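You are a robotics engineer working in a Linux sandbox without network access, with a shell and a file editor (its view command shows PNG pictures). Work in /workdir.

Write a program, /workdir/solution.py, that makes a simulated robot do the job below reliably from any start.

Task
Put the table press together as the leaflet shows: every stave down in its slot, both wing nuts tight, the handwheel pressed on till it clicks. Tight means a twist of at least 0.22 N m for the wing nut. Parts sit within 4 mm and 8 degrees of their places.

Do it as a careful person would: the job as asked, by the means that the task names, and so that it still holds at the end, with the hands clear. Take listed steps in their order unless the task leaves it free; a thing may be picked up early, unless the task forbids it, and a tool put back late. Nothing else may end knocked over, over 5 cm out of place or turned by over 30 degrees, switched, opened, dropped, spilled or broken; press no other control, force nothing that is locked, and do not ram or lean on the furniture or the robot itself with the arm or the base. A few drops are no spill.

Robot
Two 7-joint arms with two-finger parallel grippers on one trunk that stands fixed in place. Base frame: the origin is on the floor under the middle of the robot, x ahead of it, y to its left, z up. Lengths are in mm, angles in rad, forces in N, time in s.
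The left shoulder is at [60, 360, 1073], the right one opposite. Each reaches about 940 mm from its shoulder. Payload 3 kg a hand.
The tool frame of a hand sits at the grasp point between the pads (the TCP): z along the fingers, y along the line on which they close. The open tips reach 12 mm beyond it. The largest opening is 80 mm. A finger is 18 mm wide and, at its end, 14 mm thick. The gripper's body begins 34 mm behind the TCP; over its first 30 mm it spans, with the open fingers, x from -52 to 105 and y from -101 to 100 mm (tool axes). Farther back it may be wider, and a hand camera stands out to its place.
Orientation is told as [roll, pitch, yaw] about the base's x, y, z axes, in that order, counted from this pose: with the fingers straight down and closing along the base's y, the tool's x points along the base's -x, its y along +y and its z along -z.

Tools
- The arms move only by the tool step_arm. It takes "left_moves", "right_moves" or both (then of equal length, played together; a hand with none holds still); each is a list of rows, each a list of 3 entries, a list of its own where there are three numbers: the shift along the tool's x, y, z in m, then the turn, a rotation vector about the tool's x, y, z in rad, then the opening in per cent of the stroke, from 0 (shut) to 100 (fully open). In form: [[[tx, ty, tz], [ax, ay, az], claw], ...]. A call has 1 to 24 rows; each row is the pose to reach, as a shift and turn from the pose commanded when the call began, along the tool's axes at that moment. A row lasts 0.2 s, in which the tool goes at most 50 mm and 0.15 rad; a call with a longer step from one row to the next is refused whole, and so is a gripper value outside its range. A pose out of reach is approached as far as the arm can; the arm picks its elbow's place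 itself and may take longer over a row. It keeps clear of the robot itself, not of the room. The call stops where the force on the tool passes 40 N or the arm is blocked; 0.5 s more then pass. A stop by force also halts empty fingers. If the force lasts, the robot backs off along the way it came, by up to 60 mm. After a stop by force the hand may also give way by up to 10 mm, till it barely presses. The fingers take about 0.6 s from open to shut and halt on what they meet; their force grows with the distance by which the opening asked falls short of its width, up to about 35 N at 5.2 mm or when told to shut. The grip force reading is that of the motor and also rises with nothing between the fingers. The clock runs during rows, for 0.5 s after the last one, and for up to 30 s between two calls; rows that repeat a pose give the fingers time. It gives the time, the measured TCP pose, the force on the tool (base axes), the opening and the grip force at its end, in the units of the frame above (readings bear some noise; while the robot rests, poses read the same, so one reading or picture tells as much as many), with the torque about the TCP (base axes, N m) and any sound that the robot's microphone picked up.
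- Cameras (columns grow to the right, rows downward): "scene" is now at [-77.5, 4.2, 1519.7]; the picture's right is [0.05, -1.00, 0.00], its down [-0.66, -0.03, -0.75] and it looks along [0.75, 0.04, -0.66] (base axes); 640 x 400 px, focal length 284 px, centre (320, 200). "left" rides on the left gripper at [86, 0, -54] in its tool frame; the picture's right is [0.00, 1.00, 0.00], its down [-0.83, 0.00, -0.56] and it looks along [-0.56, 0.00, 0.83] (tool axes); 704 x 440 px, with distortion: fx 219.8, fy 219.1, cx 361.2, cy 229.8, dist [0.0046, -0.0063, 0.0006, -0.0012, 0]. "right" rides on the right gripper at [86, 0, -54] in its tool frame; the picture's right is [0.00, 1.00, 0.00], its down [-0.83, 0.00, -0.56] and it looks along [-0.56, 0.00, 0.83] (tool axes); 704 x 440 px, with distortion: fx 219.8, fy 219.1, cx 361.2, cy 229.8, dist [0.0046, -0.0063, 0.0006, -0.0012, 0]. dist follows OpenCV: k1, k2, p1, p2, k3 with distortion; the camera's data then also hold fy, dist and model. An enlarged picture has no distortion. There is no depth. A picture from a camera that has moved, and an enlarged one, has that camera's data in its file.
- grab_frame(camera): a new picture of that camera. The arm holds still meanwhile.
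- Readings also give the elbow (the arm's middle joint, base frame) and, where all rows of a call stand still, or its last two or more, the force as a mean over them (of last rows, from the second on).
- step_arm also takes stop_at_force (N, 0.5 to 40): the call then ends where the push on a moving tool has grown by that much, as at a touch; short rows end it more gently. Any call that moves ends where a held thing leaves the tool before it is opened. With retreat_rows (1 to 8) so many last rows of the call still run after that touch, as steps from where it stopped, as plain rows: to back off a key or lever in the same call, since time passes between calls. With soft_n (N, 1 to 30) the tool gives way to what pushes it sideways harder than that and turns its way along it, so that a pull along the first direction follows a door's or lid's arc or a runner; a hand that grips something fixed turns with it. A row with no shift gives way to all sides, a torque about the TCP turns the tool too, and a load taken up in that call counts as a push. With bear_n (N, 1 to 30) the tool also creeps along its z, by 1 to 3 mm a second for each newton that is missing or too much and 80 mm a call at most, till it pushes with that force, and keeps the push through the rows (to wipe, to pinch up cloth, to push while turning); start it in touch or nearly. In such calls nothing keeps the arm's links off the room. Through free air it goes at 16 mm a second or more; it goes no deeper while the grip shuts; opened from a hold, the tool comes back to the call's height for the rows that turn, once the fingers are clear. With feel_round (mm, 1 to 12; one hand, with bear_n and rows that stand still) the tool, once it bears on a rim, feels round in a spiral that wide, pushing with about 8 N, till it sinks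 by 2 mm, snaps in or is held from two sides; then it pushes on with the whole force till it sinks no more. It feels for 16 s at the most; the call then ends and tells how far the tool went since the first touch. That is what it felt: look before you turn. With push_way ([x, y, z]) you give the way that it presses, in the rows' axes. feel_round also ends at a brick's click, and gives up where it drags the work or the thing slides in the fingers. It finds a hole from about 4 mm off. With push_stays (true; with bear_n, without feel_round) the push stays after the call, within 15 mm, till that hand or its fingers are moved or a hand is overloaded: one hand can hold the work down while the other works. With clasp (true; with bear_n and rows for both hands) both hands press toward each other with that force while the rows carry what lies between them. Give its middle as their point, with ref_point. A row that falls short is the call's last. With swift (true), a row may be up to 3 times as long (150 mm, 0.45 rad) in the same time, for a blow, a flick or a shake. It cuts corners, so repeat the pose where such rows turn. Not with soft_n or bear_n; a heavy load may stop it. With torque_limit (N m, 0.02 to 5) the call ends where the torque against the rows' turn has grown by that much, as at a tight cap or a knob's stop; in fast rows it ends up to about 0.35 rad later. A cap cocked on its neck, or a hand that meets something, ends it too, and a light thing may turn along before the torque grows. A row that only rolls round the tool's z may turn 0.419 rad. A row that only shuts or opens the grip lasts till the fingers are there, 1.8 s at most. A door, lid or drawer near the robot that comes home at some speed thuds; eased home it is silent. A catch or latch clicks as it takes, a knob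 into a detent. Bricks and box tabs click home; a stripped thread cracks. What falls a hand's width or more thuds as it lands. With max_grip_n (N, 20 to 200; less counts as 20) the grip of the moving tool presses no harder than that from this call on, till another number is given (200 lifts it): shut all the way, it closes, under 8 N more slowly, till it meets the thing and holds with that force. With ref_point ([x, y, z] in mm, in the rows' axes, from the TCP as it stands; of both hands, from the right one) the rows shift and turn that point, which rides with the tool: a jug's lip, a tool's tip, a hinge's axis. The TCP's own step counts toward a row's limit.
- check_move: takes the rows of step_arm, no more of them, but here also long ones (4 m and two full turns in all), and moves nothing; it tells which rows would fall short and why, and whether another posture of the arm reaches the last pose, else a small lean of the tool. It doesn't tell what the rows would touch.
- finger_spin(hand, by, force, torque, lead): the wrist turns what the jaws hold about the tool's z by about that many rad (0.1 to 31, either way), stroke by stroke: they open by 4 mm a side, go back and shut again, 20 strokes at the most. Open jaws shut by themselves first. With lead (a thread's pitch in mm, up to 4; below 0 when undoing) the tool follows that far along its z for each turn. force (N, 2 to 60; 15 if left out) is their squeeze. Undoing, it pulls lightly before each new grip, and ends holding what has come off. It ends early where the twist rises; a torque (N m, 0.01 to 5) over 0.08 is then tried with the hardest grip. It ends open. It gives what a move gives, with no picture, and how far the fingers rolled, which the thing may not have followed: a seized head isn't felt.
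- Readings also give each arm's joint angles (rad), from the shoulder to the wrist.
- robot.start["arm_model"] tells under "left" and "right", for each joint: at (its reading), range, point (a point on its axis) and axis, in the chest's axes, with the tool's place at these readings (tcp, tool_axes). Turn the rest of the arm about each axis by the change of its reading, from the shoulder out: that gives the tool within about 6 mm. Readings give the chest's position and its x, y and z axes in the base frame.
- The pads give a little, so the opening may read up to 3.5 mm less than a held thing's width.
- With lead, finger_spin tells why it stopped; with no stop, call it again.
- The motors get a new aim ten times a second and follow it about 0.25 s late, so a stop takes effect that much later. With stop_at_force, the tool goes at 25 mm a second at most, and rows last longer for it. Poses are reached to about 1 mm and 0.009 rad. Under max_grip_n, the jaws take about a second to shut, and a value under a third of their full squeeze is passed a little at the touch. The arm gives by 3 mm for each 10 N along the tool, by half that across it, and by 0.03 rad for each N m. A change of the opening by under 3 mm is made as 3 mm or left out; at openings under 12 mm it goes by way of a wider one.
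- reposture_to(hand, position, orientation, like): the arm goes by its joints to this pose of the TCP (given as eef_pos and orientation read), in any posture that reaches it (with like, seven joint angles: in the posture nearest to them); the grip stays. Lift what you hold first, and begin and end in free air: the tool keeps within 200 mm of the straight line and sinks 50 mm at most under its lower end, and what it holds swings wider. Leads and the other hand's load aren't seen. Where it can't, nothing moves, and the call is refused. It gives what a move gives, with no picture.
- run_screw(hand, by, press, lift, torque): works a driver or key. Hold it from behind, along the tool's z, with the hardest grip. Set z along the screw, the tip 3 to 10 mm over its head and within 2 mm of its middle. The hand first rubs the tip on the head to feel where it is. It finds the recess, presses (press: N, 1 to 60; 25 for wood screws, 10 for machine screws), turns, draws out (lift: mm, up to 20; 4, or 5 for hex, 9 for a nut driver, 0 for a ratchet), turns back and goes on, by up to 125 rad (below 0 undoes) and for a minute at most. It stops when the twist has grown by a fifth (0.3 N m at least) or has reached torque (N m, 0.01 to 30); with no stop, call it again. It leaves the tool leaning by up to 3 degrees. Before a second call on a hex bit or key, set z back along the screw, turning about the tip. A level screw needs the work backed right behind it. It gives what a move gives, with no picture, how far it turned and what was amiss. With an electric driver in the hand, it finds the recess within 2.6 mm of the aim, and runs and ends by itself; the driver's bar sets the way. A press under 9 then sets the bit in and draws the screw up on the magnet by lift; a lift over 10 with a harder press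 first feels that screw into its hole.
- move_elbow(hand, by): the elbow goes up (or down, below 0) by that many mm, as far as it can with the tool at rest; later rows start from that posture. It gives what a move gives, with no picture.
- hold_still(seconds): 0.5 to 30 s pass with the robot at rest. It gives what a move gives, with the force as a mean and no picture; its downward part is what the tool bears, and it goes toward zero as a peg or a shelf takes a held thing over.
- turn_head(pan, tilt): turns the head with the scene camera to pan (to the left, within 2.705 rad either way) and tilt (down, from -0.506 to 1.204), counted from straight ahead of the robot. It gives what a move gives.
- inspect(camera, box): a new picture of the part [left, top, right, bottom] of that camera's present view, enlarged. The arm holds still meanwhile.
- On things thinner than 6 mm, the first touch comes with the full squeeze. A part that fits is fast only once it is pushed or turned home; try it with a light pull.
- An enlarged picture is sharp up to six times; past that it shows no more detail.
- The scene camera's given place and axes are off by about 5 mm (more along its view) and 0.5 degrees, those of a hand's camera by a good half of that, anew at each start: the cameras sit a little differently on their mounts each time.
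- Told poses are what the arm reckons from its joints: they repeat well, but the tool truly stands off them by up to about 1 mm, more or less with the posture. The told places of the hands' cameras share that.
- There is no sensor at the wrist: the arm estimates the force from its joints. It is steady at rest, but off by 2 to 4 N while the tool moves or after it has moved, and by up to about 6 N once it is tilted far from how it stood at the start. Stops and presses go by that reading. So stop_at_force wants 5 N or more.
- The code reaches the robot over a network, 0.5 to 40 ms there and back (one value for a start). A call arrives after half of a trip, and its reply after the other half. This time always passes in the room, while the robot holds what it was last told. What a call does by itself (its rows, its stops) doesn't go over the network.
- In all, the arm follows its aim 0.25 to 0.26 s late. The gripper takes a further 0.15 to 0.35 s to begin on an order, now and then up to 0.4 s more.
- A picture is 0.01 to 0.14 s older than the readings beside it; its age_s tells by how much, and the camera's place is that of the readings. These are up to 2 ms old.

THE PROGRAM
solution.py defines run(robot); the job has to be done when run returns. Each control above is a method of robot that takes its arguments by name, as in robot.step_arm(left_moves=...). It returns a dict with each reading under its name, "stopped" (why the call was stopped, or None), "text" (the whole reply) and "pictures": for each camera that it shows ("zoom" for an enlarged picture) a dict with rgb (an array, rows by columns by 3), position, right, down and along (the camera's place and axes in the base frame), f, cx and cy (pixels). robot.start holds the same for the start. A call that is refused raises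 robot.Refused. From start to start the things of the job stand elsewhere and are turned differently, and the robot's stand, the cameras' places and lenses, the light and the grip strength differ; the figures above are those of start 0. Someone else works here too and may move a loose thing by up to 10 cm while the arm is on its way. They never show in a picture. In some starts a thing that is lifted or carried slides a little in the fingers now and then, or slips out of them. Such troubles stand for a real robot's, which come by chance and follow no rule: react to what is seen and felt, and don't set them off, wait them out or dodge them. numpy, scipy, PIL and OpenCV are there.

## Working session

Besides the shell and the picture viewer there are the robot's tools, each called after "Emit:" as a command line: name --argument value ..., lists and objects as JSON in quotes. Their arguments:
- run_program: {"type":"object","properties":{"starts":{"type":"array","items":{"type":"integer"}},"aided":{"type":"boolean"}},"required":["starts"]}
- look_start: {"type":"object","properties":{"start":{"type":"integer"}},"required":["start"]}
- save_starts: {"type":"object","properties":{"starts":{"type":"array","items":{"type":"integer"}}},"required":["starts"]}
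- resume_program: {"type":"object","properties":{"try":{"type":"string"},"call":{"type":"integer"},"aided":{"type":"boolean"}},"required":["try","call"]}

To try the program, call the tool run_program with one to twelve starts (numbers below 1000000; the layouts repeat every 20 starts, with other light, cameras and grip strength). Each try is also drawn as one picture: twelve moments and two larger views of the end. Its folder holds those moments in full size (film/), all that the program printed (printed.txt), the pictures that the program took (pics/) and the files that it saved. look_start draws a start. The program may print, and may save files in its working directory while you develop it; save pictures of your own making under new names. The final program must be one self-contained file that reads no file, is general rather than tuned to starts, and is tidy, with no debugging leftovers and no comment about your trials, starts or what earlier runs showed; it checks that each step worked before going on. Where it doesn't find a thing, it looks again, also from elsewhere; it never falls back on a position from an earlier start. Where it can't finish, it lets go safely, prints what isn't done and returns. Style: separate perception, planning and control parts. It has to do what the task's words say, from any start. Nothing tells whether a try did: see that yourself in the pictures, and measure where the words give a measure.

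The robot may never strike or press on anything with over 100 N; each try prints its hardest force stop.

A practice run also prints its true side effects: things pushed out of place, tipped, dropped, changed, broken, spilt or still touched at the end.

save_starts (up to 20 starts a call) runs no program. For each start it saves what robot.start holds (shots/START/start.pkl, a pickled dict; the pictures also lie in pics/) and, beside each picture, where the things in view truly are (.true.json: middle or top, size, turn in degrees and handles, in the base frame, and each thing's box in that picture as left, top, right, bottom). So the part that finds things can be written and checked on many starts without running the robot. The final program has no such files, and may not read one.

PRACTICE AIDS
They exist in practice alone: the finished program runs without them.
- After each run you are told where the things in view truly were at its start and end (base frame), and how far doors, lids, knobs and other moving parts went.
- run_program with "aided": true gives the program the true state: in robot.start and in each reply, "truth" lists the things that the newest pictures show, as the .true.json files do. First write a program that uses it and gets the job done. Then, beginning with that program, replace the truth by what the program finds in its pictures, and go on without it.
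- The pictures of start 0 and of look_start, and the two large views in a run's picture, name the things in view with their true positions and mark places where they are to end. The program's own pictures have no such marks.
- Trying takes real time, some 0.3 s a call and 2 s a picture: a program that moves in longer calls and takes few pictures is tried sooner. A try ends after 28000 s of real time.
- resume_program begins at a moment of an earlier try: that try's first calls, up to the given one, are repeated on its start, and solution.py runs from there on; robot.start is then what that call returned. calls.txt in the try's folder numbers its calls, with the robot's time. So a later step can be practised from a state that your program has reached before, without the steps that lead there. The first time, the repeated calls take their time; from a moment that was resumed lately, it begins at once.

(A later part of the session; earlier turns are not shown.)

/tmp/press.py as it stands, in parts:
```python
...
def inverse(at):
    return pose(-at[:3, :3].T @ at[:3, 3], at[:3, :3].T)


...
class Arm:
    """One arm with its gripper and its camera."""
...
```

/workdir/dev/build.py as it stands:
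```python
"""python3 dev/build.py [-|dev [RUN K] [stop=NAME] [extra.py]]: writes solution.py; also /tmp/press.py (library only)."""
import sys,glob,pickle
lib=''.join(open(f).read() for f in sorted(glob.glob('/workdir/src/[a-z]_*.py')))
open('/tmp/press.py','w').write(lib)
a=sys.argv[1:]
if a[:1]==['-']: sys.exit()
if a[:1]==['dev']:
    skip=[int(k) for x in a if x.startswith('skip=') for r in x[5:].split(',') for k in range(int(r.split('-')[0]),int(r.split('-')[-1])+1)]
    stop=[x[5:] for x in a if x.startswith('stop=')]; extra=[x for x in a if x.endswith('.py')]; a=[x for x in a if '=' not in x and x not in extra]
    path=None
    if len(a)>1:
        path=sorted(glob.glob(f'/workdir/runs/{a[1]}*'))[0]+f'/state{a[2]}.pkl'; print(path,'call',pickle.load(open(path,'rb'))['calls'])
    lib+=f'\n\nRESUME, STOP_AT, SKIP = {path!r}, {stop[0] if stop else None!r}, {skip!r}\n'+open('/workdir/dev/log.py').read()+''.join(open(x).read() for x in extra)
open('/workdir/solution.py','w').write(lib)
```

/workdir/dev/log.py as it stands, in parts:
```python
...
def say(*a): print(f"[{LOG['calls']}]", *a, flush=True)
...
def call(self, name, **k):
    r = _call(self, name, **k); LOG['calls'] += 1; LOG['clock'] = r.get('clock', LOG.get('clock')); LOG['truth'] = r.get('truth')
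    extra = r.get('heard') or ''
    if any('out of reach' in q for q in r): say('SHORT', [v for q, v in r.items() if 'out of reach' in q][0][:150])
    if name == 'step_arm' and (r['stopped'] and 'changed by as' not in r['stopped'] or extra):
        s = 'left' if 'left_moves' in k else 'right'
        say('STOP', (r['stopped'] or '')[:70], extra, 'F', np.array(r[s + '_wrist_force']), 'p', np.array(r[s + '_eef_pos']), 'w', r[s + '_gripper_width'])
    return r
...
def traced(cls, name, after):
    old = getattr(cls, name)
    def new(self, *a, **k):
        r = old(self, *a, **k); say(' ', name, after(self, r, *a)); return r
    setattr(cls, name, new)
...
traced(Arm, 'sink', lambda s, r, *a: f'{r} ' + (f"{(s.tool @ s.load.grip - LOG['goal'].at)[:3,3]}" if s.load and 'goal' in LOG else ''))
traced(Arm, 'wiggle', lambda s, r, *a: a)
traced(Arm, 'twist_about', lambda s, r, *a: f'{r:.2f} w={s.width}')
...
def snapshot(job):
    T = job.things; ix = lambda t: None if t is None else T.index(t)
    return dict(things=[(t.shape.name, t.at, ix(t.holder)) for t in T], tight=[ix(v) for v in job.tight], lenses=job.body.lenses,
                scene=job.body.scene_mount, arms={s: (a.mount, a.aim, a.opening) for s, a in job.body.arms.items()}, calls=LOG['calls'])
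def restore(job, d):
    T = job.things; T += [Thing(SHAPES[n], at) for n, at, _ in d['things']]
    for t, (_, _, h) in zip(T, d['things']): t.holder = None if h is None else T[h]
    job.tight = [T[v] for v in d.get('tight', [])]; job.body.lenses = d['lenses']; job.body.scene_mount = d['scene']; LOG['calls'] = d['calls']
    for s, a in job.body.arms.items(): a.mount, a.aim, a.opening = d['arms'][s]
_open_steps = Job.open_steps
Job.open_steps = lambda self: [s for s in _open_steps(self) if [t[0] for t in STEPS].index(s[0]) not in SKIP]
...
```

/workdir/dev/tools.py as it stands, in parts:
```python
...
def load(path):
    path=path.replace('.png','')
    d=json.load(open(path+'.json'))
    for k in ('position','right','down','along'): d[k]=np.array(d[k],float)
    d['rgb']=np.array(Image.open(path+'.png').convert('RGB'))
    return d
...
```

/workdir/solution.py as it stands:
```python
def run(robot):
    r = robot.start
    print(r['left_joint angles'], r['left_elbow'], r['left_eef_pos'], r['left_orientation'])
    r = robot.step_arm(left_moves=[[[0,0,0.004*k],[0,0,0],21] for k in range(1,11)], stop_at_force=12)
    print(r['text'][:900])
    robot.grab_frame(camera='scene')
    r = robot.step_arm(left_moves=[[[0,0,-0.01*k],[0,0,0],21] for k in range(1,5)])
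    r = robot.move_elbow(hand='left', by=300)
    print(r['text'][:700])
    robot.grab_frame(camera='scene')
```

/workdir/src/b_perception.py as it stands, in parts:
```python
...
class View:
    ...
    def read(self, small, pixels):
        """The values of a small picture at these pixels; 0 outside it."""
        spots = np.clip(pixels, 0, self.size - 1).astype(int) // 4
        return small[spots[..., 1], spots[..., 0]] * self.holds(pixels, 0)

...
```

```bash
cd /workdir; cat src/c_planning.py | head -420
```

```text
# =============================================================================
# Planning: what an arm can reach, and what it would hit
# =============================================================================

SHOULDERS = {"left": np.array([60.0, 360.0, 1073.0]), "right": np.array([60.0, -360.0, 1073.0])}
UPPER_ARM, FOREARM, HAND_LENGTH, WRIST_OFFSET = 326.6, 392.7, 207.0, 88.0
FOREARM_KINK, EASY_BEND = 12.1 * DEG, 52 * DEG
ROLL_MIDDLE = {"left": -45 * DEG, "right": 45 * DEG}
ROLL_RANGE = 164 * DEG
TRAVEL_HEIGHT = TABLE + 125
EASY = 46.0
SMALL = (STAVE, WASHER, NUT)
TIP_TO_TOOL = upright(z=-12)


def wrist_of(side, tool):
    """The middle of the wrist, and the direction from the hand's axis to it."""
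    axis = tool[:3, 2]
    flange = tool[:3, 3] - HAND_LENGTH * axis
    home = (SHOULDERS[side] - flange) * (1, 1, 0)
    inward = unit(home - (home @ axis) * axis)
    return flange + WRIST_OFFSET * inward, inward


def roll_of(side, tool):
    """The angle of the arm's last joint, counted from the middle of its range."""
    inward = wrist_of(side, tool)[1]
    return wrap(math.atan2(inward @ tool[:3, 1], inward @ tool[:3, 0]) - ROLL_MIDDLE[side])


def bend_of(side, tool):
    """How far the hand is bent up from the forearm, with the elbow high."""
    out = wrist_of(side, tool)[0] - SHOULDERS[side]
    stretch = np.linalg.norm(out)
    corner = math.acos(min((FOREARM ** 2 + stretch ** 2 - UPPER_ARM ** 2) / (2 * FOREARM * stretch), 1))
    dip = math.asin(-out[2] / stretch) + corner + FOREARM_KINK
    return math.asin(tool[:3, 2] @ turn("z", math.atan2(out[1], out[0])) @ turn("y", dip)[:, 2])


def reach_left(side, tool, nearest=300):
    """How many mm the arm could still stretch at this pose; below 0 if it can't take the pose."""
    stretch = np.linalg.norm(wrist_of(side, tool)[0] - SHOULDERS[side])
    return min(UPPER_ARM + FOREARM - stretch, stretch - nearest, (ROLL_RANGE - abs(roll_of(side, tool))) / DEG - 8)


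def between(side, start, end, shares):
    """Poses on the way between two, turning the way round that the last joint allows."""
    def parts(tool):
        swing = Rotation.align_vectors([tool[:3, 2]], [-UP])[0]
        yaw = yaw_of(swing.inv().as_matrix() @ tool[:3, :3] @ FINGERS_DOWN)
        out = tool[:3, 3] - HAND_LENGTH * tool[:3, 2] - SHOULDERS[side]
        likely = math.atan2(out[1], out[0]) + ROLL_MIDDLE[side] + roll_of(side, tool)
        return np.r_[tool[:3, 3], swing.as_rotvec(), likely + wrap(yaw - likely)]

    first, last = parts(start), parts(end)
    mixed = first + np.outer(shares, last - first)
    turns = Rotation.from_rotvec(mixed[:, 3:6]) * Rotation.from_rotvec(np.outer(mixed[:, 6], UP))
    return [pose(p, r @ FINGERS_DOWN) for p, r in zip(mixed[:, :3], turns.as_matrix())]


def sampled(side, corners, shift, angle):
    """Poses along a way through these corners, at most a shift and an angle apart."""
    poses = []
    for start, end in zip(corners, corners[1:]):
        probe = between(side, start, end, np.linspace(0, 1, 5))
        turned = 4 * max(angle_between(a, b) for a, b in zip(probe, probe[1:]))
        count = math.ceil(max(gap_between(start, end) / shift, turned / angle, 1e-6))
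        poses += between(side, start, end, np.arange(1, count + 1) / count)
    return poses


@dataclass
class Load:
    """A part in a hand: its pose in the tool's frame, the fingers' width on it, and the opening that frees it."""
    thing: Thing
    grip: np.ndarray
    width: float
    opening: float

    def __post_init__(self):
        self.first_grip = self.grip

    @property
    def slid(self):
        return gap_between(self.grip, self.first_grip) > 3


def lowest_point(tool, opening, load):
    bodies = [(tool, hand_shape(round(opening)))] + ([(tool @ load.grip, load.thing.shape)] if load else [])
    return min(carry(at, shape.balls[:, :3])[:, 2].min() for at, shape in bodies)


class Room:
    """The things that a hand has to keep clear of."""

    def __init__(self, things):
        self.balls = np.vstack([thing.balls() for thing in things])
        self.front = things[0].place[0] + TABLE_FRONT

    def gap_to(self, shape, at):
        """The least distance from a part at this pose to a thing (40 at most)."""
        local = carry(inverse(at), self.balls[:, :3])
        near = np.linalg.norm(local, axis=1) < 170
        return min(40.0, (shape.distance(local[near]) - self.balls[near, 3]).min()) if near.any() else 40.0

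    def lets_rise(self, shape, at):
        """Whether a part can be lifted straight up from this pose."""
        least = min(1.5, self.gap_to(shape, at) - 2)
        return all(self.gap_to(shape, raised(at, height)) > least for height in (12, 24, 36, 48))

    def clearance(self, side, tool, opening, load=None):
        """The least distance from the hand, its wrist and its load to a thing or the table (40 at most)."""
        points, radii = self.balls[:, :3], self.balls[:, 3]
        local = carry(inverse(tool), points)
        near = (np.abs(local - (25, 0, -120)) < (125, 150, 175)).all(1)
        gaps = [40.0, lowest_point(tool, opening, load) - TABLE + 3]
        if near.any():
            gaps.append((hand_shape(round(opening)).distance(local[near]) - radii[near]).min())
        wrist, inward = wrist_of(side, tool)
        high = points[:, 2] > wrist[2] - 130
        if high.any():
            across = 70 * np.cross(tool[:3, 2], inward)
            home = unit(SHOULDERS[side] - wrist)
            centres = wrist + np.array([-across, 0 * across, across, 70 * home, 140 * home])
            gaps.append((cdist(centres, points[high]) - radii[high]).min() - 54)
        if load:
            gaps.append(self.gap_to(load.thing.shape, tool @ load.grip))
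        return min(gaps)

    def routes(self, side, start, end, opening, load=None):
        """Free ways from one pose to another, as lists of corners; the short ones come first."""
        wanted = [min(22.0, self.clearance(side, p, opening, load) - 1.5) for p in (start, end)]
        least_reach = min(4.0, reach_left(side, start) - 1, reach_left(side, end) - 1)

        def free(corners):
            poses = sampled(side, [start, *corners], 18, 0.1)
            if any(reach_left(side, p, 240) < least_reach for p in poses):
                return False
            for p in poses[len(poses) // 2:] + poses[:len(poses) // 2]:
                away = [max(gap_between(p, q) + 100 * angle_between(p, q) - 50, 0) for q in (start, end)]
                if self.clearance(side, p, opening, load) < min(22.0, *(w + 0.1 * a for w, a in zip(wanted, away))):
                    return False
            return True

        def homeward(tool, by):
            return shifted(tool, by * unit((SHOULDERS[side] - tool[:3, 3]) * (1, 0.5, 0)))

        def overhangs(corners):
            return bool(load) and min(p[0, 3] for p in corners) < min(self.front + 40, start[0, 3], end[0, 3]) - 1

        lacks = [max(TRAVEL_HEIGHT - lowest_point(p, opening, load), 0) for p in (start, end)]
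        if (max(lacks) < 5 or np.linalg.norm((end - start)[:2, 3]) < 70) and free([end]):
            yield [end]
        top, ways = max(start[2, 3] + lacks[0], end[2, 3] + lacks[1]), []
        for rise, back in sorted(product((0, 40, 85, 140), (0, 50, 120, 200)), key=sum):
            first, last = (raised(p, top + rise - p[2, 3]) for p in (start, end))
            ways.append([first, homeward(between(side, first, last, [0.5])[0], back), last, end])
            if back:
                ways += [[homeward(first, back), homeward(last, back), end],
                         [first, homeward(first, back), homeward(last, back), last, end],
                         [first, shifted(first, (-back, 0, 0)), shifted(last, (-back, 0, 0)), last, end]]
        yield from filter(free, sorted(ways, key=overhangs))

    def cost(self, side, poses, opening, care=1):
        """The cost of passing through these poses: it grows as reach, clearance or the wrist's range get scarce."""
        reach = min(reach_left(side, p) for p in poses)
        if reach < 1 + 5 * care:
            return math.inf
        gap = 40.0
        for p in poses:
            gap = min(gap, self.clearance(side, p, opening))
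            if gap < 2 * care:
                return math.inf
        return 30 / max(gap - 1, 0.5) + 40 / reach + 4 * max(bend_of(side, poses[0]) - EASY_BEND, 0) / DEG


def column(tool, height):
    return [raised(tool, h) for h in (0, height, 12, *np.arange(30, height - 10, 25))]


def look_pose(target, distance, yaw, elevation):
    """The tool's pose in which its camera looks at the target, downward by the elevation."""
    tool = tool_pose((0, 0, 0), yaw, math.asin(CAMERA_IN_TOOL[2, 2]) - elevation)
    camera = tool @ CAMERA_IN_TOOL
    return shifted(tool, target - distance * camera[:3, 2] - camera[:3, 3])


def vantage(room, side, target, distance, yaw, elevation):
    """The pose nearest to such a look that the arm reaches with room to spare, if there is one."""
    for lower, back in sorted(product(range(7), range(5)), key=sum):
        tool = look_pose(target, distance, yaw * (1 - back / 5), elevation - lower * 5 * DEG)
        if reach_left(side, tool) > 12 and room.clearance(side, tool, 80) > 25:
            return tool
    return None


def backed_off(room, side, tool, opening):
    """A pose a little behind this one, from which the hand's camera sees what lies below it."""
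    least = min(room.clearance(side, tool, opening) - 1, 15)
    for back in (65, 45, 25):
        poses = [tool @ upright(z=-back * share) for share in (1, 0.66, 0.33)]
        if all(room.clearance(side, p, opening) >= least and reach_left(side, p) > 5 for p in poses):
            return poses[0]
    return tool


@dataclass
class Grip:
    """A way to hold a part: the tool's pose in the part's frame, and the opening to approach with."""
    tool: np.ndarray
    opening: float
    width: float
    cost: float = 0.0


def tilts(most, step=5):
    return np.arange(-most, most + 1, step) * DEG


def over_tip(tip_height, tilt):
    """The TCP's height at which the lowest corner of the fingertips has this height."""
    return tip_height + 12 * math.cos(tilt) + 9 * abs(math.sin(tilt))


def axial_grips(tip_height, sink, most, opening, width):
    """Grips across a round part; when tilted, the fingertips' lower corner sinks by up to so much."""
    return [Grip(tool_pose((-back * math.sin(t), 0, over_tip(tip_height - sink * abs(math.sin(t)), t)), 0, t),
                 opening, width, abs(t) / DEG / 5 + back / 2)
            for t in tilts(most) for back in (0, 7) if abs(t) > 32 * DEG or not back]


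GRIPS = {
    STAVE: [Grip(tool_pose((-back * math.sin(t), 0, height), 0, t), 19, 9, abs(t) / DEG / 8 + back / 8 + cost)
            for t in tilts(60) for back in (0, 4) if abs(t) > 30 * DEG or not back
            for height, cost in ((77, 0), (85, 1.5), (94, 6))],
    PLATE: axial_grips(12.5, 0, 55, 32, 18),
    HOOP: [Grip(tool_pose((0, 72.5, over_tip(19.5, t)), flip, t), 17, 6.5, abs(t) / DEG / 3)
           for t in tilts(35) for flip in (0, math.pi)],
    HEAD: [Grip(tool_pose((0, 0, 88), yaw * DEG, t), 34, 14, abs(t) / DEG / 6 + 4 * math.sin(yaw * DEG) ** 2)
           for t in tilts(50) for yaw in range(0, 180, 15)],
    WASHER: axial_grips(-3, 5, 40, 38, 26) + [replace(g, cost=2 * g.cost + 8) for g in axial_grips(0.4, 0, 35, 38, 26)],
    NUT: axial_grips(2.5, 4, 35, 30, 18),
    WHEEL: axial_grips(13, 0, 45, 38, 26),
}
DRAGGING_GRIPS = {
    HEAD: [Grip(pose((0, y, 34), turn("y", roll * DEG)) @ tool_pose((0, 0, 0), 90 * DEG, t) @ upright(z=-back),
                46, 32 if roll else 28, abs(t) / DEG / 6 + abs(roll) / 10)
           for y in (-110, -80, 80, 110) for t in tilts(50, 10)
           for roll, back in ((0, 2), (30, 6), (-30, 6), (36, 6), (-36, 6))],
}
# Where a toppled part can be pinched: a frame whose y is the line of closing, the width there, and a cost.
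PINCHES = {
    STAVE: [(upright(z=z, yaw=yaw * DEG), width, (88 - z) / 8) for z in (88, 70, 50) for yaw, width in ((0, 9), (90, 25))],
    PLATE: [(upright(z=20), 18, 0)],
    HOOP: [(upright(0, 72.5, 27, yaw * DEG), 6.5, 0) for yaw in (0, 180)],
    HEAD: [(upright(z=88, yaw=yaw * DEG), 14, 0) for yaw in (0, 90)],
    WASHER: [(upright(z=2), 26, 0)],
    NUT: [(upright(z=8), 18, 0), (upright(z=15, yaw=90 * DEG), 46, 2)],
    WHEEL: [(upright(z=21), 26, 0)],
}


@dataclass
class Goal:
    """The pose in which a part is let go, and the one in which it then comes to rest.

    It comes straight down from the height drop, may meet an edge of the holder from the height entry on,
    and is in once it is no higher than slack.  A leaning stave has a slot's mouth.
    """
    at: np.ndarray
    rest: np.ndarray
    holder: Thing = None
    drop: float = 40.0
    entry: float = 0.0
    slack: float = 3.0
    cost: float = 0.0
    mouth: np.ndarray = None
    lean: float = 0.0

    def moved(self, change):
        return replace(self, at=change @ self.at, mouth=change @ self.mouth if self.lean else None)


def stave_goals(holder, seat):
    """Upright and home; or, for more reach, leaning with only its foot in the slot."""
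    depth = RACK_TOP - RACK_FLOOR if holder.shape is RACK else RING_TOP - SLOT_FLOOR
    mouth = raised(seat, depth)
    goals = [Goal(at, seat, holder, 120, depth, 4) for at in spun(seat, 2)]
    for lean in np.outer((-1, 1), np.arange(9, 28, 3) * DEG).ravel():
        wedged = 0.22 * (29 - abs(lean) / DEG)
        aslant = raised(mouth @ pose((0, 0, -3), turn("x", -lean)), -wedged)
        entry = wedged + 3 * math.cos(lean) + STAVE_HALF[1] * abs(math.sin(lean))
        goals += [Goal(at, seat, holder, 100, entry, entry / 2, 4 + abs(lean) / DEG / 3, mouth, lean)
                  for at in spun(aslant, 2)]
    return goals


def goals_for(shape, base, place):
    """The ways to put a part into its place in the press."""
    seat = base.at @ place
    if shape is STAVE:
        return stave_goals(base, seat)
    above, drop, entry, slack = {
        PLATE: (0, 60, RING_TOP - PLATE_FLOOR, 3.5), HOOP: (0, 60, HOOP_LEDGE, 3.5),
        HEAD: (0, 60, STUD_TOP - POST_SHOULDER, 3), WASHER: (5, 40, 10, 5),
        NUT: (THREAD_LENGTH, 30, 6, 4.2), WHEEL: (0, 45, WHEEL_SOCKET, WHEEL_SOCKET - 4)}[shape]
    return [Goal(raised(at, above), at, base, drop, entry, slack) for at in spun(seat, 2 if shape is HEAD else ROUND)]


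def nudge_pose(room, side, tool, goal, care=1):
    """The pose and opening in which loosened fingers have stood a leaning stave upright in its slot."""
    local = inverse(goal.mouth) @ tool
    way, best = math.copysign(1, goal.lean), (None, 0, math.inf)
    for more in np.arange(0, 31, 3) * DEG:
        slant = abs(goal.lean) + more
        opening = 9 * math.cos(slant) + 24 * math.sin(slant) + 4.5
        rotation = turn("x", -way * more) @ local[:3, :3]
        tips = np.array([[x, math.copysign(opening / 2, way * rotation[1, 1]), 12] for x in (-9, 9)]) @ rotation.T
        tip = tips[tips[:, 2].argmin()]
        result = goal.mouth @ pose((local[0, 3], way * 4.5 - tip[1], 71 - tip[2]), rotation)
        cost = room.cost(side, column(result, 40) + between(side, tool, result, [0.5]), opening, care)
        if cost + more / DEG / 4 < best[2]:
            best = result, opening, cost + more / DEG / 4
        if best[2] < 6 + more / DEG / 4:
            break
    return best


def cheapest(options, cost_of, floor_of, ceiling=math.inf):
    """The option of least cost, and that cost; floor_of gives a quick lower bound."""
    best = None, math.inf
    for option in sorted(options, key=floor_of):
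        if floor_of(option) >= min(best[1], ceiling):
            break
        cost = cost_of(option)
        if cost < best[1]:
            best = option, cost
    return best


def best_goal(room, side, grip, goals, ceiling=math.inf):
    """The goal that an arm reaches best with a part in this grip, and its cost."""
    def cost_of(goal):
        tool = goal.at @ grip.tool
        if tool[2, 2] > -0.4 or goal.lean and (abs(grip.tool[1, 1]) < 0.9 or grip.tool[2, 3] < 75):
            return math.inf
        cost = goal.cost + room.cost(side, column(tool, goal.drop), grip.opening)
        return cost + nudge_pose(room, side, tool, goal)[2] if goal.lean and cost < math.inf else cost

    return cheapest(goals, cost_of, lambda goal: goal.cost + 1.5, ceiling)


@dataclass
class Transfer:
    """How one arm takes a part, from one of its like poses, to a goal: through the air or along the table."""
    side: str
    thing: Thing
    start: np.ndarray
    grip: Grip
    goal: Goal
    goals: list
    cost: float
    dragged: bool = False
    frees: Thing = None

    def hindered_by(self, other):
        room, shape = Room([other]), self.thing.shape
        way = column(self.goal.at, self.goal.drop)
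        way += [shifted(self.start, share * (self.goal.at - self.start)[:3, 3])
                for share in np.arange(1, 8) / 8 if self.dragged]
        tools = [at @ self.grip.tool for at in way + column(self.start, lift_of(self.thing))]
        return (min(room.clearance(self.side, tool, self.grip.opening) for tool in tools) < 2
                or min(room.gap_to(shape, at) for at in way) < 3 or not room.lets_rise(shape, self.start))


def lift_of(thing):
    return 115.0 if thing.shape is STAVE else 45.0


def like_poses(thing, at):
    return spun(at, ROUND if thing.shape is WHEEL else thing.shape.symmetry)


def distrust(thing, side, tool):
    """The extra cost of taking a part in a way that has failed before."""
    return 15 * sum(other == side and angle_between(tool, missed) < 0.14 for other, missed in thing.misses)


def plan_transfer(things, sources, goals, ceiling=math.inf):
    """The best part, arm and grip for one of the goals; sources are like parts with their poses, by preference."""
    rooms = {thing: Room(others(things, thing)) for thing, _ in sources}
    starts = [(thing, start, 3.0 * rank) for rank, (thing, at) in enumerate(sources) for start in like_poses(thing, at)
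              if thing.holder or rooms[thing].lets_rise(thing.shape, at)]
    part, best = sources[0][0], None
    room = rooms[part] if len(sources) == 1 else Room(things)
    for grip, side in product(sorted(GRIPS[part.shape], key=lambda g: g.cost), SHOULDERS):
        if grip.cost + 2 >= ceiling:
            break
        reached = [start for start in starts if reach_left(side, start[1] @ grip.tool) >= 6]
        goal, placing = best_goal(room, side, grip, goals if reached else [], ceiling - grip.cost)
        if grip.cost + placing >= ceiling:
            continue

        def cost_of(start):
            tool = start[1] @ grip.tool
            rolling = abs(roll_of(side, tool) - roll_of(side, goal.at @ grip.tool))
            return (start[2] + rolling / 2 + distrust(start[0], side, tool)
                    + rooms[start[0]].cost(side, column(tool, lift_of(part)), grip.opening))

        start, taking = cheapest(reached, cost_of, lambda start: start[2] + 1.5, ceiling - grip.cost - placing)
        if grip.cost + placing + taking < ceiling:
            ceiling = grip.cost + placing + taking
            best = Transfer(side, *start[:2], grip, goal, goals, ceiling - start[2])
    return best


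def free_spots(things, thing):
    """Places on the table where a part may stay for a while, the handiest first."""
```

```bash
cd /workdir; cat src/c_planning.py | tail -n +421
```

```text
    base, room = things[0], Room(others(things, thing))
    probe = max(thing.shape, PLATE, key=lambda shape: shape.radius)
    spots = [level(base.at @ upright(x, y)) for x in np.arange(TABLE_FRONT + probe.radius + 12, 40, 20)
             for y in np.arange(-TABLE_SIDE / 2, TABLE_SIDE / 2, 20)]
    spots = [at for at in spots if min(room.gap_to(probe, raised(at, h)) for h in (0, 25)) > 18]
    spots.sort(key=lambda at: np.linalg.norm(at[:2, 3] - base.place[:2] + (170, 0)) - 4 * room.gap_to(probe, at))
    chosen = []
    for at in spots:
        if all(gap_between(at, other) > 60 for other in chosen):
            chosen.append(at)
    return chosen[:10]


def standing_places(things, thing):
    """Places where a part may stand for a while, each as a list of goals."""
    if thing.shape is STAVE:
        rack = next(other for other in things if other.shape is RACK)
        room = Room([other for other in things if other.shape is STAVE])
        seats = [rack.at @ place for place in RACK_PLACES]
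        return [stave_goals(rack, seat) for seat in seats if room.gap_to(STAVE, seat) > 2]
    return [[Goal(at, at) for at in like_poses(thing, spot @ upright(yaw=yaw))] for spot in free_spots(things, thing)
            for yaw in ((0, 0.6, -0.6, math.pi / 2) if thing.shape.symmetry == 2 else (0,))]


def righting_goals(things, thing):
    """Goals that leave a part upright; on the table, a squat one may be let go aslant and drop onto its foot."""
    spots = list(enumerate(free_spots(things, thing)[:5]))
    if thing.shape is STAVE:
        return sum(standing_places(things, thing), []) + [
            Goal(at, at, cost=25 + 2 * rank) for rank, spot in spots for at in spun(spot, 12)]
    goals = []
    for (rank, spot), axis, slant in product(spots, "xy" if thing.shape.symmetry == 2 else "y", tilts(36, 12)):
        aslant = thing.shape.lying(turn(axis, slant))
        goals += [Goal(at @ aslant, at, cost=2 * rank + abs(slant) / DEG / 3) for at in spun(spot, 12)]
    return goals


def plan_relay(things, thing, goals, ceiling):
    """The first of two transfers that bring a part to a goal by way of a free place."""
    for place in standing_places(things, thing):
        first = plan_transfer(things, [(thing, thing.at)], place, EASY)
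        if first and plan_transfer(things, [(thing, place[0].at)], goals, ceiling):
            return first
    return None


def pinch_frames(thing, at):
    """The like poses of a part that lies anyhow, each with the frame of a pinch from above, its width and a cost."""
    starts = like_poses(thing, at) + (like_poses(thing, at @ STAVE_FLIPPED) if thing.shape is STAVE else [])
    for start, (pinch, width, cost) in product(starts, PINCHES[thing.shape]):
        line = start[:3, :3] @ pinch[:3, 1]
        slope, along = abs(line[2]), unit(np.cross(line, UP))
        for across in [line] * int(slope < 0.55) + [np.cross(UP, along)] * int(0.1 < slope < 0.35):
            frame = pose((start @ pinch)[:3, 3], np.c_[along, across, np.cross(along, across)])
            lower_tip = abs(line @ frame[:3, 2]) * width / 2 if thing.shape is NUT else 0
            yield start, frame @ upright(z=-lower_tip), width, cost + 12 * slope


def pinch_holds(room, thing, at):
    """The arms, grips and like poses by which a part can be pinched from above, however it lies.

    The costs bear a little chance, so that a second attempt isn't the same as the first.
    """
    alone, holds = Room([Thing(thing.shape, at)]), []
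    for (start, frame, width, cost), side, tilt in product(pinch_frames(thing, at), SHOULDERS, tilts(45, 9)):
        best = None
        for depth, margin in ((2, 7), (4, 7), (4, 14), (8, 14)):
            tools = column(frame @ tool_pose((0, 0, over_tip(-depth, tilt)), 0, tilt), 45)
            taking = room.cost(side, tools, width + margin, 0 if thing.shape is NUT and depth == 2 else 1)
            if taking == math.inf or lowest_point(tools[0], width + margin, None) < TABLE - 1:
                break
            if min(alone.gap_to(hand_shape(round(width + margin)), tool) for tool in tools[::2]) > 1:
                taking += 4 + cost + abs(tilt) / DEG / 8 - depth / 2 + 4 * np.random.random()
                best = Grip(inverse(start) @ tools[0], width + margin, width, taking + distrust(thing, side, tools[0]))
        holds += [(side, best, start)] if best else []
    return holds


def plan_pinch(things, thing, at, choices):
    """The best transfer of a toppled part from this pose, to the first of these lists of goals that allows one."""
    room = Room(others(things, thing))
    holds = pinch_holds(room, thing, at) if room.lets_rise(thing.shape, at) else []
    for goals in choices if holds else ():
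        best, ceiling = None, math.inf
        for side, grip, start in sorted(holds, key=lambda hold: hold[1].cost):
            goal, cost = best_goal(room, side, grip, goals, ceiling - grip.cost)
            if grip.cost + cost < ceiling:
                ceiling = grip.cost + cost
                best = Transfer(side, thing, start, grip, goal, goals, ceiling)
        if best:
            return best
    return None


def plan_rescue(things, thing, goals):
    """The next transfer for a toppled part: to its goal, onto its foot, or to where it lies more handily."""
    righting = righting_goals(things, thing)
    best = plan_pinch(things, thing, thing.at, [righting] if thing.shape is NUT else [goals, righting])
    if best or thing.shape not in (STAVE, NUT):
        return best
    flat = [spot @ upright(yaw=yaw * DEG) @ thing.shape.lying(turn("x", 90 * DEG))
            for spot in free_spots(things, thing)[:5] for yaw in range(0, 360, 45)]
    handy = ([Goal(like, like) for like in like_poses(thing, at)]
             for at in flat if plan_pinch(things, thing, at, [righting]))
    return plan_pinch(things, thing, thing.at, handy)


def steps_toward(heading, length):
    return np.outer(np.linspace(0, length, length // 20 + 1), turn("z", heading * DEG)[:, 0])


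def best_drag(room, thing, holds, shifts):
    """The transfer along these shifts by the best of the holds, if one of them is free to follow."""
    def cost_of(hold):
        side, grip, start = hold
        poses = [shifted(start @ grip.tool, shift) for shift in shifts]
        return grip.cost + room.cost(side, poses + column(poses[-1], 45), grip.opening)

    hold, cost = cheapest(holds, cost_of, lambda hold: hold[1].cost + 1.5)
    if not hold:
        return None
    side, grip, start = hold
    goal = Goal(shifted(start, shifts[-1]), shifted(thing.at, shifts[-1]))
    return Transfer(side, thing, start, grip, goal, [], cost, dragged=True)


def plan_drag(things, thing, goals):
    """A straight way along the table, in the fingers, to where a part can be picked up."""
    def of_use(at):
        if thing.toppled:
            return room.gap_to(thing.shape, at) > 12 and plan_pinch(things, thing, at, [righting_goals(things, thing)])
        return plan_transfer(things, [(thing, at)], goals, EASY)

    room, grips = Room(others(things, thing)), GRIPS[thing.shape] + DRAGGING_GRIPS.get(thing.shape, [])
    holds = pinch_holds(room, thing, thing.at) if thing.toppled else [
        (side, grip, start) for side, grip, start in product(SHOULDERS, grips, like_poses(thing, thing.at))
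        if room.cost(side, column(start @ grip.tool, 45), grip.opening) < math.inf]
    least = min(4.0 if thing.balls()[:, 2].min() < TABLE + 5 else -1.0, room.gap_to(thing.shape, thing.at) - 1)
    for length, heading in product((40, 80, 120, 160) if holds else (), (180, 210, 150, 240, 120, 270, 90, 280, 80)):
        shifts = steps_toward(heading, length)
        end = shifted(thing.at, shifts[-1])
        if (Thing(thing.shape, end).balls()[:, 0].min() > room.front + 15
                and min(room.gap_to(thing.shape, shifted(thing.at, s)) for s in shifts) > least):
            best = best_drag(room, thing, holds, shifts)
            if best and of_use(end):
                return best
    return None


def tips_behind(points):
    """Poses of shut fingertips that stand behind these points, to push them along x; each with a cost."""
    lane = points[np.abs(points[:, 1]) < 16]
    for yaw, tilt in product(np.arange(0, 360, 45) * DEG, tilts(45, 15)):
        behind = lane[:, 0].min() - 4 - 9 * abs(math.cos(yaw)) - 14 * abs(math.sin(yaw))
        for rank, height in enumerate(np.linspace(lane[:, 2].min() + 2.5, lane[:, 2].max() - 4, 3)):
            yield tool_pose((behind, 0, height + 9 * abs(math.sin(tilt))), yaw, tilt), 2 * rank + abs(tilt) / DEG / 5


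def tips_on_top(points):
    """Poses of shut fingertips that press on those of the points which lie round the z axis; each with a cost."""
    top = points[np.hypot(*points[:, :2].T) < 18, 2].max()
    for yaw, tilt in product(np.arange(0, 360, 45) * DEG, tilts(45, 15)):
        yield tool_pose((0, 0, top - 2.5), yaw, tilt) @ upright(-9 * np.sign(tilt)), abs(tilt) / DEG / 5


def plan_shove(things, thing, tips):
    """The last resort for a small part: shut fingertips shove a spot of it toward the open and toward the robot.

    Only the way of that spot has to be free, as the rest of the part can swing round.
    """
    room, alone, strokes = Room(others(things, thing)), Room([thing]), []
    spots = thing.centre + np.outer((-35, 0, 35) if thing.shape is STAVE else 0, thing.at[:3, 2])
    for spot, heading, length in product(spots, range(90, 271, 30), (50, 100)):
        shifts = steps_toward(heading, length)
        gaps = [room.gap_to(WASHER, pose(spot + shift)) for shift in shifts]
        if (spot + shifts[-1])[0] > room.front + 50 and min(gaps) > min(gaps[0] - 1, 1):
            jam = min(room.gap_to(thing.shape, shifted(thing.at, shifts[1])) + 1, 0)
            gain = gaps[-1] - gaps[0] - 0.2 * shifts[-1, 0] + 3 * jam + 20 * np.random.random()
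            strokes.append((gain, upright(*spot[:2], 0, heading * DEG), shifts))
    for _, frame, shifts in sorted(strokes, key=lambda stroke: -stroke[0]):
        tools = [(frame @ tip @ TIP_TO_TOOL, cost) for tip, cost in tips(carry(inverse(frame), thing.balls()[:, :3]))]
        holds = [(side, Grip(inverse(thing.at) @ tool, 0, 0, cost), thing.at) for tool, cost in tools
                 if tips is tips_on_top or alone.gap_to(hand_shape(0), tool) > 2 for side in SHOULDERS]
        best = best_drag(room, thing, holds, shifts)
        if best:
            return best
    return None


def plan_move(things, parts, goals):
    """The next transfer of one of these like parts on its way to one of the goals."""
    if parts[0].toppled:
        return plan_rescue(things, parts[0], goals) or plan_drag(things, parts[0], goals)
    best = plan_transfer(things, [(part, part.at) for part in parts], goals)
    for part in parts[:2] if not best or best.cost >= EASY else ():
        first = plan_relay(things, part, goals, min(EASY, best.cost - 8) if best else math.inf)
        if first:
            return first
    if best or parts[0].holder:
        return best
    return plan_drag(things, parts[0], goals) or plan_pinch(things, parts[0], parts[0].at, [
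        righting_goals(things, parts[0])])


def plan_clearing(things, thing, goals, plan):
    """A transfer that takes away a neighbour which keeps this plan from finding a way for a part."""
    near = sorted((other for other in others(things, thing)
                   if other.shape in GRIPS and (not other.holder or other.shape is thing.shape is STAVE)),
                  key=lambda other: cdist(other.balls()[:, :2], thing.balls()[:, :2]).min())
    for count in [count for count in (1, 2, 4, 8, 16) if count < 2 * len(near)]:
        wanted = plan(others(things, *near[:count]))
        for other in near[:count] if wanted else ():
            if not wanted.hindered_by(other):
                continue
            places = [goals] * (other.shape is STAVE and other.holder is not things[0])
            places += standing_places(things + [Thing(thing.shape, wanted.goal.rest)], other)
            for place in places:
                first = not wanted.hindered_by(Thing(other.shape, place[0].rest)) and plan_transfer(
                    things, [(other, other.at)], place)
                if first:
                    return replace(first, frees=thing)
    return None


def plan_next(things, parts, goals):
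    """The next transfer toward one of the goals: of one of these like parts, or of what is in their way."""
    part = parts[0]
    first = (plan_move(things, parts, goals)
             or plan_clearing(things, part, goals, partial(plan_move, parts=[part], goals=goals)))
    for tips in (tips_behind, tips_on_top) if part.shape in SMALL and not part.holder else ():
        shove = partial(plan_shove, thing=part, tips=tips)
        first = first or shove(things) or plan_clearing(things, part, goals, shove)
    return first


LEANS = [np.zeros(3)] + [angle * DEG * turn("z", heading * DEG)[:, 0]
                         for angle in range(5, 26, 5) for heading in range(0, 360, 30)]


def leaning(tip, lean, yaw):
    """The tool's pose with the middle between its fingertips at this point."""
    return pose(tip, Rotation.from_rotvec(lean).as_matrix() @ turn("z", yaw) @ FINGERS_DOWN) @ TIP_TO_TOOL


def beside_hub(centre, lean, yaw, bearing):
    """Shut fingers that stand next to a wing nut's hub, at this bearing from it."""
    along, across = abs(math.cos(bearing - yaw)), abs(math.sin(bearing - yaw))
    radii = np.linspace(10, 40, 151)
    gaps = np.hypot(np.maximum(radii * along - 9, 0), np.maximum(radii * across - 14, 0))
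    return leaning(centre + radii[np.argmax(gaps >= 14)] * turn("z", bearing)[:, 0], lean, yaw)


def plan_posture(room, yaws, poses_of, opening):
    """The arm, lean and yaw in which the poses for them are the freest, with a way in from above."""
    def floor_of(option):
        return np.linalg.norm(option[1]) / DEG / 3 + 1

    def cost_of(option):
        poses = poses_of(*option[1:])
        return floor_of(option) - 1 + room.cost(option[0], poses + [raised(poses[0], 45)], opening)

    return cheapest(list(product(SHOULDERS, LEANS, yaws)), cost_of, floor_of)[0]
```

```bash
cd /workdir; python3 - <<'E'
s=open('dev/log.py').read()
s=s.replace("""arms={s: (a.mount, a.aim, a.opening) for s, a in job.body.arms.items()}, calls""","""arms={s: (a.mount, a.aim, a.opening) for s, a in job.body.arms.items()}, bias={s: a.bias for s, a in job.body.arms.items()}, calls""")
s=s.replace("""    for s, a in job.body.arms.items(): a.mount, a.aim, a.opening = d['arms'][s]
""","""    for s, a in job.body.arms.items(): a.mount, a.aim, a.opening = d['arms'][s]; a.bias = d.get('bias', {}).get(s, np.zeros(3))
""")
s=s.replace("""    if name == 'step_arm' and (r['stopped']""","""    for q, v in r.items():
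        if 'leant' in q or 'hardest' in q or isinstance(v, str) and q != 'text' and 'leant' in v: say('LEANT', q, str(v)[:160])
    if name == 'move_elbow': say('  move_elbow', k, np.array(r[k['hand'] + '_elbow']), r['stopped'] or '')
    if name == 'step_arm' and (r['stopped']""")
s=s.replace("""traced(Arm, 'wiggle'""","""traced(Arm, 'adopt', lambda s, r, *a: f'{s.side} {a[0]}')
_feel = Arm.feel_length
def feel(self, goal):
    before = self.load.grip; _feel(self, goal); say('  feel_length', (inverse(before) @ self.load.grip)[:3, 3])
Arm.feel_length = feel
traced(Arm, 'wiggle'""")
open('dev/log.py','w').write(s)
E
python3 dev/build.py dev; python3 -c "import ast;ast.parse(open('solution.py').read())"
```

```text
(no output)
```

Emit:
run_program --starts '[114,115,118,112]'

```text
start 114: the program ran to its end; ended at 1382 s after 892 calls; force stops 0; side effects: none; picture: runs/039_start114/film.png
truly, at the start (base frame, mm): strainer plate middle [727.0, 444.0, 754.0], turned 125.0 degrees; hoop middle [861.0, 224.0, 755.0], turned 89.0 degrees; press head middle [889.0, -207.0, 797.0], turned -75.0 degrees; stave middle [607.0, 323.0, 798.0], turned -88.0 degrees; stave middle [609.0, 278.0, 798.0], turned -88.0 degrees; stave middle [611.0, 232.0, 798.0], turned -88.0 degrees; stave middle [613.0, 186.0, 798.0], turned -88.0 degrees; stave middle [653.0, 325.0, 798.0], turned -88.0 degrees; stave middle [655.0, 279.0, 798.0], turned -88.0 degrees; stave middle [657.0, 233.0, 798.0], turned -88.0 degrees; stave middle [659.0, 187.0, 798.0], turned -88.0 degrees; stave middle [699.0, 327.0, 798.0], turned -88.0 degrees; stave middle [701.0, 281.0, 798.0], turned -88.0 degrees; stave middle [703.0, 235.0, 798.0], turned -88.0 degrees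; stave middle [705.0, 189.0, 798.0], turned -88.0 degrees; washer middle [684.0, -289.0, 762.0], turned -87.0 degrees
truly, at the end (base frame, mm): strainer plate middle [790.0, 0.0, 797.0], turned 111.0 degrees; hoop middle [791.0, 0.0, 876.0], turned 72.0 degrees; press head middle [790.0, -1.0, 955.0], turned -90.0 degrees; stave middle [727.0, 0.0, 825.0], turned -180.0 degrees; stave middle [790.0, 62.0, 825.0], turned -90.0 degrees; stave middle [790.0, -62.0, 825.0], turned -90.0 degrees; stave middle [821.0, 54.0, 825.0], turned -121.0 degrees; stave middle [736.0, -32.0, 825.0], turned -150.0 degrees; stave middle [759.0, -54.0, 825.0], turned -120.0 degrees; stave middle [821.0, -54.0, 825.0], turned -59.0 degrees; stave middle [852.0, 0.0, 825.0], turned 0.0 degrees; stave middle [736.0, 31.0, 825.0], turned -30.0 degrees; stave middle [758.0, 54.0, 825.0], turned 120.0 degrees; stave middle [844.0, -31.0, 825.0], turned 150.0 degrees; stave middle [844.0, 32.0, 825.0], turned -150.0 degrees; washer middle [790.0, 102.0, 942.0], turned -31.0 degrees
....................................................................................................................................................................................................................................................................................................................................................................................................................................................................................................................................................................................................................................................................................................................................................................................................................................................................................................................................................................................................................................................................................................................................................................................................................................................................................................................................................................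...............................................................................................................................................................................................................................................................................................................................................................................................................................................................................................................................................................................................................................................................................................................................................................................................................................................................................................................................................................................................................................................................................................................................................................................................................................

start 115: the program ran to its end; ended at 511 s after 1223 calls; force stops 0; side effects: none; picture: runs/039_start115/film.png
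truly, at the start (base frame, mm): strainer plate middle [688.0, 507.0, 754.0], turned -101.0 degrees; hoop middle [884.0, 303.0, 755.0], turned -124.0 degrees; press head middle [898.0, -148.0, 797.0], turned -95.0 degrees; stave middle [618.0, 393.0, 798.0], turned -94.0 degrees; stave middle [615.0, 348.0, 798.0], turned -94.0 degrees; stave middle [611.0, 302.0, 798.0], turned -94.0 degrees; stave middle [608.0, 256.0, 798.0], turned -94.0 degrees; stave middle [664.0, 390.0, 798.0], turned -94.0 degrees; stave middle [661.0, 344.0, 798.0], turned -94.0 degrees; stave middle [657.0, 298.0, 798.0], turned -94.0 degrees; stave middle [654.0, 253.0, 798.0], turned -94.0 degrees; stave middle [710.0, 387.0, 798.0], turned -94.0 degrees; stave middle [706.0, 341.0, 798.0], turned -94.0 degrees; stave middle [703.0, 295.0, 798.0], turned -94.0 degrees; stave middle [700.0, 249.0, 798.0], turned -94.0 degrees; washer middle [641.0, -140.0, 762.0], turned -75.0 degrees
truly, at the end (base frame, mm): strainer plate middle [790.0, 99.0, 797.0], turned -101.0 degrees; hoop middle [884.0, 303.0, 755.0], turned -124.0 degrees; press head middle [898.0, -148.0, 797.0], turned -95.0 degrees; stave middle [618.0, 393.0, 798.0], turned -94.0 degrees; stave middle [790.0, 163.0, 825.0], turned -90.0 degrees; stave middle [790.0, 38.0, 825.0], turned -90.0 degrees; stave middle [821.0, 46.0, 825.0], turned -60.0 degrees; stave middle [664.0, 390.0, 798.0], turned -94.0 degrees; stave middle [661.0, 344.0, 798.0], turned -94.0 degrees; stave middle [822.0, 154.0, 825.0], turned -120.0 degrees; stave middle [844.0, 131.0, 825.0], turned -150.0 degrees; stave middle [710.0, 387.0, 798.0], turned -94.0 degrees; stave middle [706.0, 341.0, 798.0], turned -94.0 degrees; stave middle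 [844.0, 69.0, 825.0], turned 150.0 degrees; stave middle [853.0, 100.0, 825.0], turned 180.0 degrees; washer middle [641.0, -140.0, 762.0], turned -75.0 degrees
..............................................................................................................................................................................................................................................................................................................................................................................................................................................................................................................................................................................................................................................................................................................................................................................................................................................................................................................................................................................................................................................................................................................................................................................................................................................................................................................................................................................................................................................................................................................................................................................................................................................................................................................................................................................................................................................................................................................................................................................................................................................................................................................................................................................................................................................................................................................................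.....................................................................................................................................................................................................................................................................

start 118: the program ran to its end; ended at 1219 s after 782 calls; force stops 0; side effects: none; picture: runs/039_start118/film.png
truly, at the start (base frame, mm): strainer plate middle [784.0, 384.0, 754.0], turned -87.0 degrees; hoop middle [885.0, 118.0, 755.0], turned 76.0 degrees; press head middle [970.0, -453.0, 797.0], turned -1.0 degrees; stave middle [632.0, 229.0, 798.0], turned -81.0 degrees; stave middle [639.0, 184.0, 798.0], turned -81.0 degrees; stave middle [646.0, 138.0, 798.0], turned -81.0 degrees; stave middle [653.0, 93.0, 798.0], turned -81.0 degrees; stave middle [677.0, 236.0, 798.0], turned -81.0 degrees; stave middle [684.0, 190.0, 798.0], turned -81.0 degrees; stave middle [691.0, 145.0, 798.0], turned -81.0 degrees; stave middle [698.0, 99.0, 798.0], turned -81.0 degrees; stave middle [723.0, 243.0, 798.0], turned -81.0 degrees; stave middle [730.0, 197.0, 798.0], turned -81.0 degrees; stave middle [737.0, 152.0, 798.0], turned -81.0 degrees; stave middle [744.0, 106.0, 798.0], turned -81.0 degrees; washer middle [711.0, -315.0, 762.0], turned -119.0 degrees
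truly, at the end (base frame, mm): strainer plate middle [791.0, -101.0, 797.0], turned -87.0 degrees; hoop middle [791.0, -99.0, 876.0], turned 62.0 degrees; press head middle [790.0, -100.0, 955.0], turned 90.0 degrees; stave middle [790.0, -37.0, 825.0], turned -90.0 degrees; stave middle [790.0, -163.0, 825.0], turned -90.0 degrees; stave middle [821.0, -154.0, 825.0], turned -60.0 degrees; stave middle [844.0, -69.0, 825.0], turned -150.0 degrees; stave middle [735.0, -69.0, 825.0], turned -30.0 degrees; stave middle [759.0, -154.0, 825.0], turned -120.0 degrees; stave middle [821.0, -46.0, 825.0], turned -120.0 degrees; stave middle [853.0, -100.0, 825.0], turned 0.0 degrees; stave middle [728.0, -100.0, 825.0], turned 180.0 degrees; stave middle [736.0, -131.0, 825.0], turned -150.0 degrees; stave middle [759.0, -47.0, 825.0], turned -60.0 degrees; stave middle [844.0, -131.0, 825.0], turned 150.0 degrees; washer middle [790.0, 1.0, 942.0], turned -15.0 degrees
........................................................................................................................................................................................................................................................................................................................................................................................................................................................................................................................................................................................................................................................................................................................................................................................................................................................................................................................................................................................................................................................................................................................................................................................................................................................................................................................................................................................................................................................................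...........................................................................................................................................................................................................................................................................................................................................................................................................................................................................................................................................................................................................................................................................................................................................................................................................................................................................................................................................................................................................................................................................................................................

start 112: the program ran to its end; ended at 1084 s after 684 calls; force stops 0; side effects: none; picture: runs/039_start112/film.png
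truly, at the start (base frame, mm): strainer plate middle [789.0, 472.0, 754.0], turned 13.0 degrees; hoop middle [853.0, 217.0, 755.0], turned -104.0 degrees; press head middle [969.0, -344.0, 797.0], turned 157.0 degrees; stave middle [608.0, 297.0, 798.0], turned -88.0 degrees; stave middle [609.0, 251.0, 798.0], turned -88.0 degrees; stave middle [611.0, 205.0, 798.0], turned -88.0 degrees; stave middle [613.0, 159.0, 798.0], turned -88.0 degrees; stave middle [654.0, 298.0, 798.0], turned -88.0 degrees; stave middle [655.0, 252.0, 798.0], turned -88.0 degrees; stave middle [657.0, 206.0, 798.0], turned -88.0 degrees; stave middle [659.0, 160.0, 798.0], turned -88.0 degrees; stave middle [700.0, 300.0, 798.0], turned -88.0 degrees; stave middle [701.0, 254.0, 798.0], turned -88.0 degrees; stave middle [703.0, 208.0, 798.0], turned -88.0 degrees; stave middle [705.0, 162.0, 798.0], turned -88.0 degrees; washer middle [672.0, -349.0, 762.0], turned -121.0 degrees
truly, at the end (base frame, mm): strainer plate middle [790.0, 0.0, 797.0], turned -17.0 degrees; hoop middle [790.0, 1.0, 877.0], turned -120.0 degrees; press head middle [791.0, 1.0, 955.0], turned 90.0 degrees; stave middle [727.0, 0.0, 825.0], turned -180.0 degrees; stave middle [790.0, 63.0, 825.0], turned -90.0 degrees; stave middle [790.0, -62.0, 825.0], turned -90.0 degrees; stave middle [821.0, 54.0, 825.0], turned -120.0 degrees; stave middle [736.0, -32.0, 825.0], turned -150.0 degrees; stave middle [759.0, -54.0, 825.0], turned -120.0 degrees; stave middle [821.0, -54.0, 825.0], turned -59.0 degrees; stave middle [852.0, 0.0, 825.0], turned -180.0 degrees; stave middle [735.0, 31.0, 825.0], turned -30.0 degrees; stave middle [759.0, 54.0, 825.0], turned 120.0 degrees; stave middle [844.0, -31.0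, 825.0], turned 150.0 degrees; stave middle [844.0, 31.0, 825.0], turned -150.0 degrees; washer middle [790.0, 101.0, 942.0], turned -45.0 degrees
............................................................................................................................................................................................................................................................................................................................................................................................................................................................................................................................................................................................................................................................................................................................................................................................................................................................................................................................................................................................................................................................................................................................................................................................................................................................................................................................................................................................................................................................................................................................................................................................................................................................................................................................................................................................................................................................................................................................................................................................................................................................................................................................................................................................................................................................................................................................................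.......................................................................................................................................................................................................................................................
```

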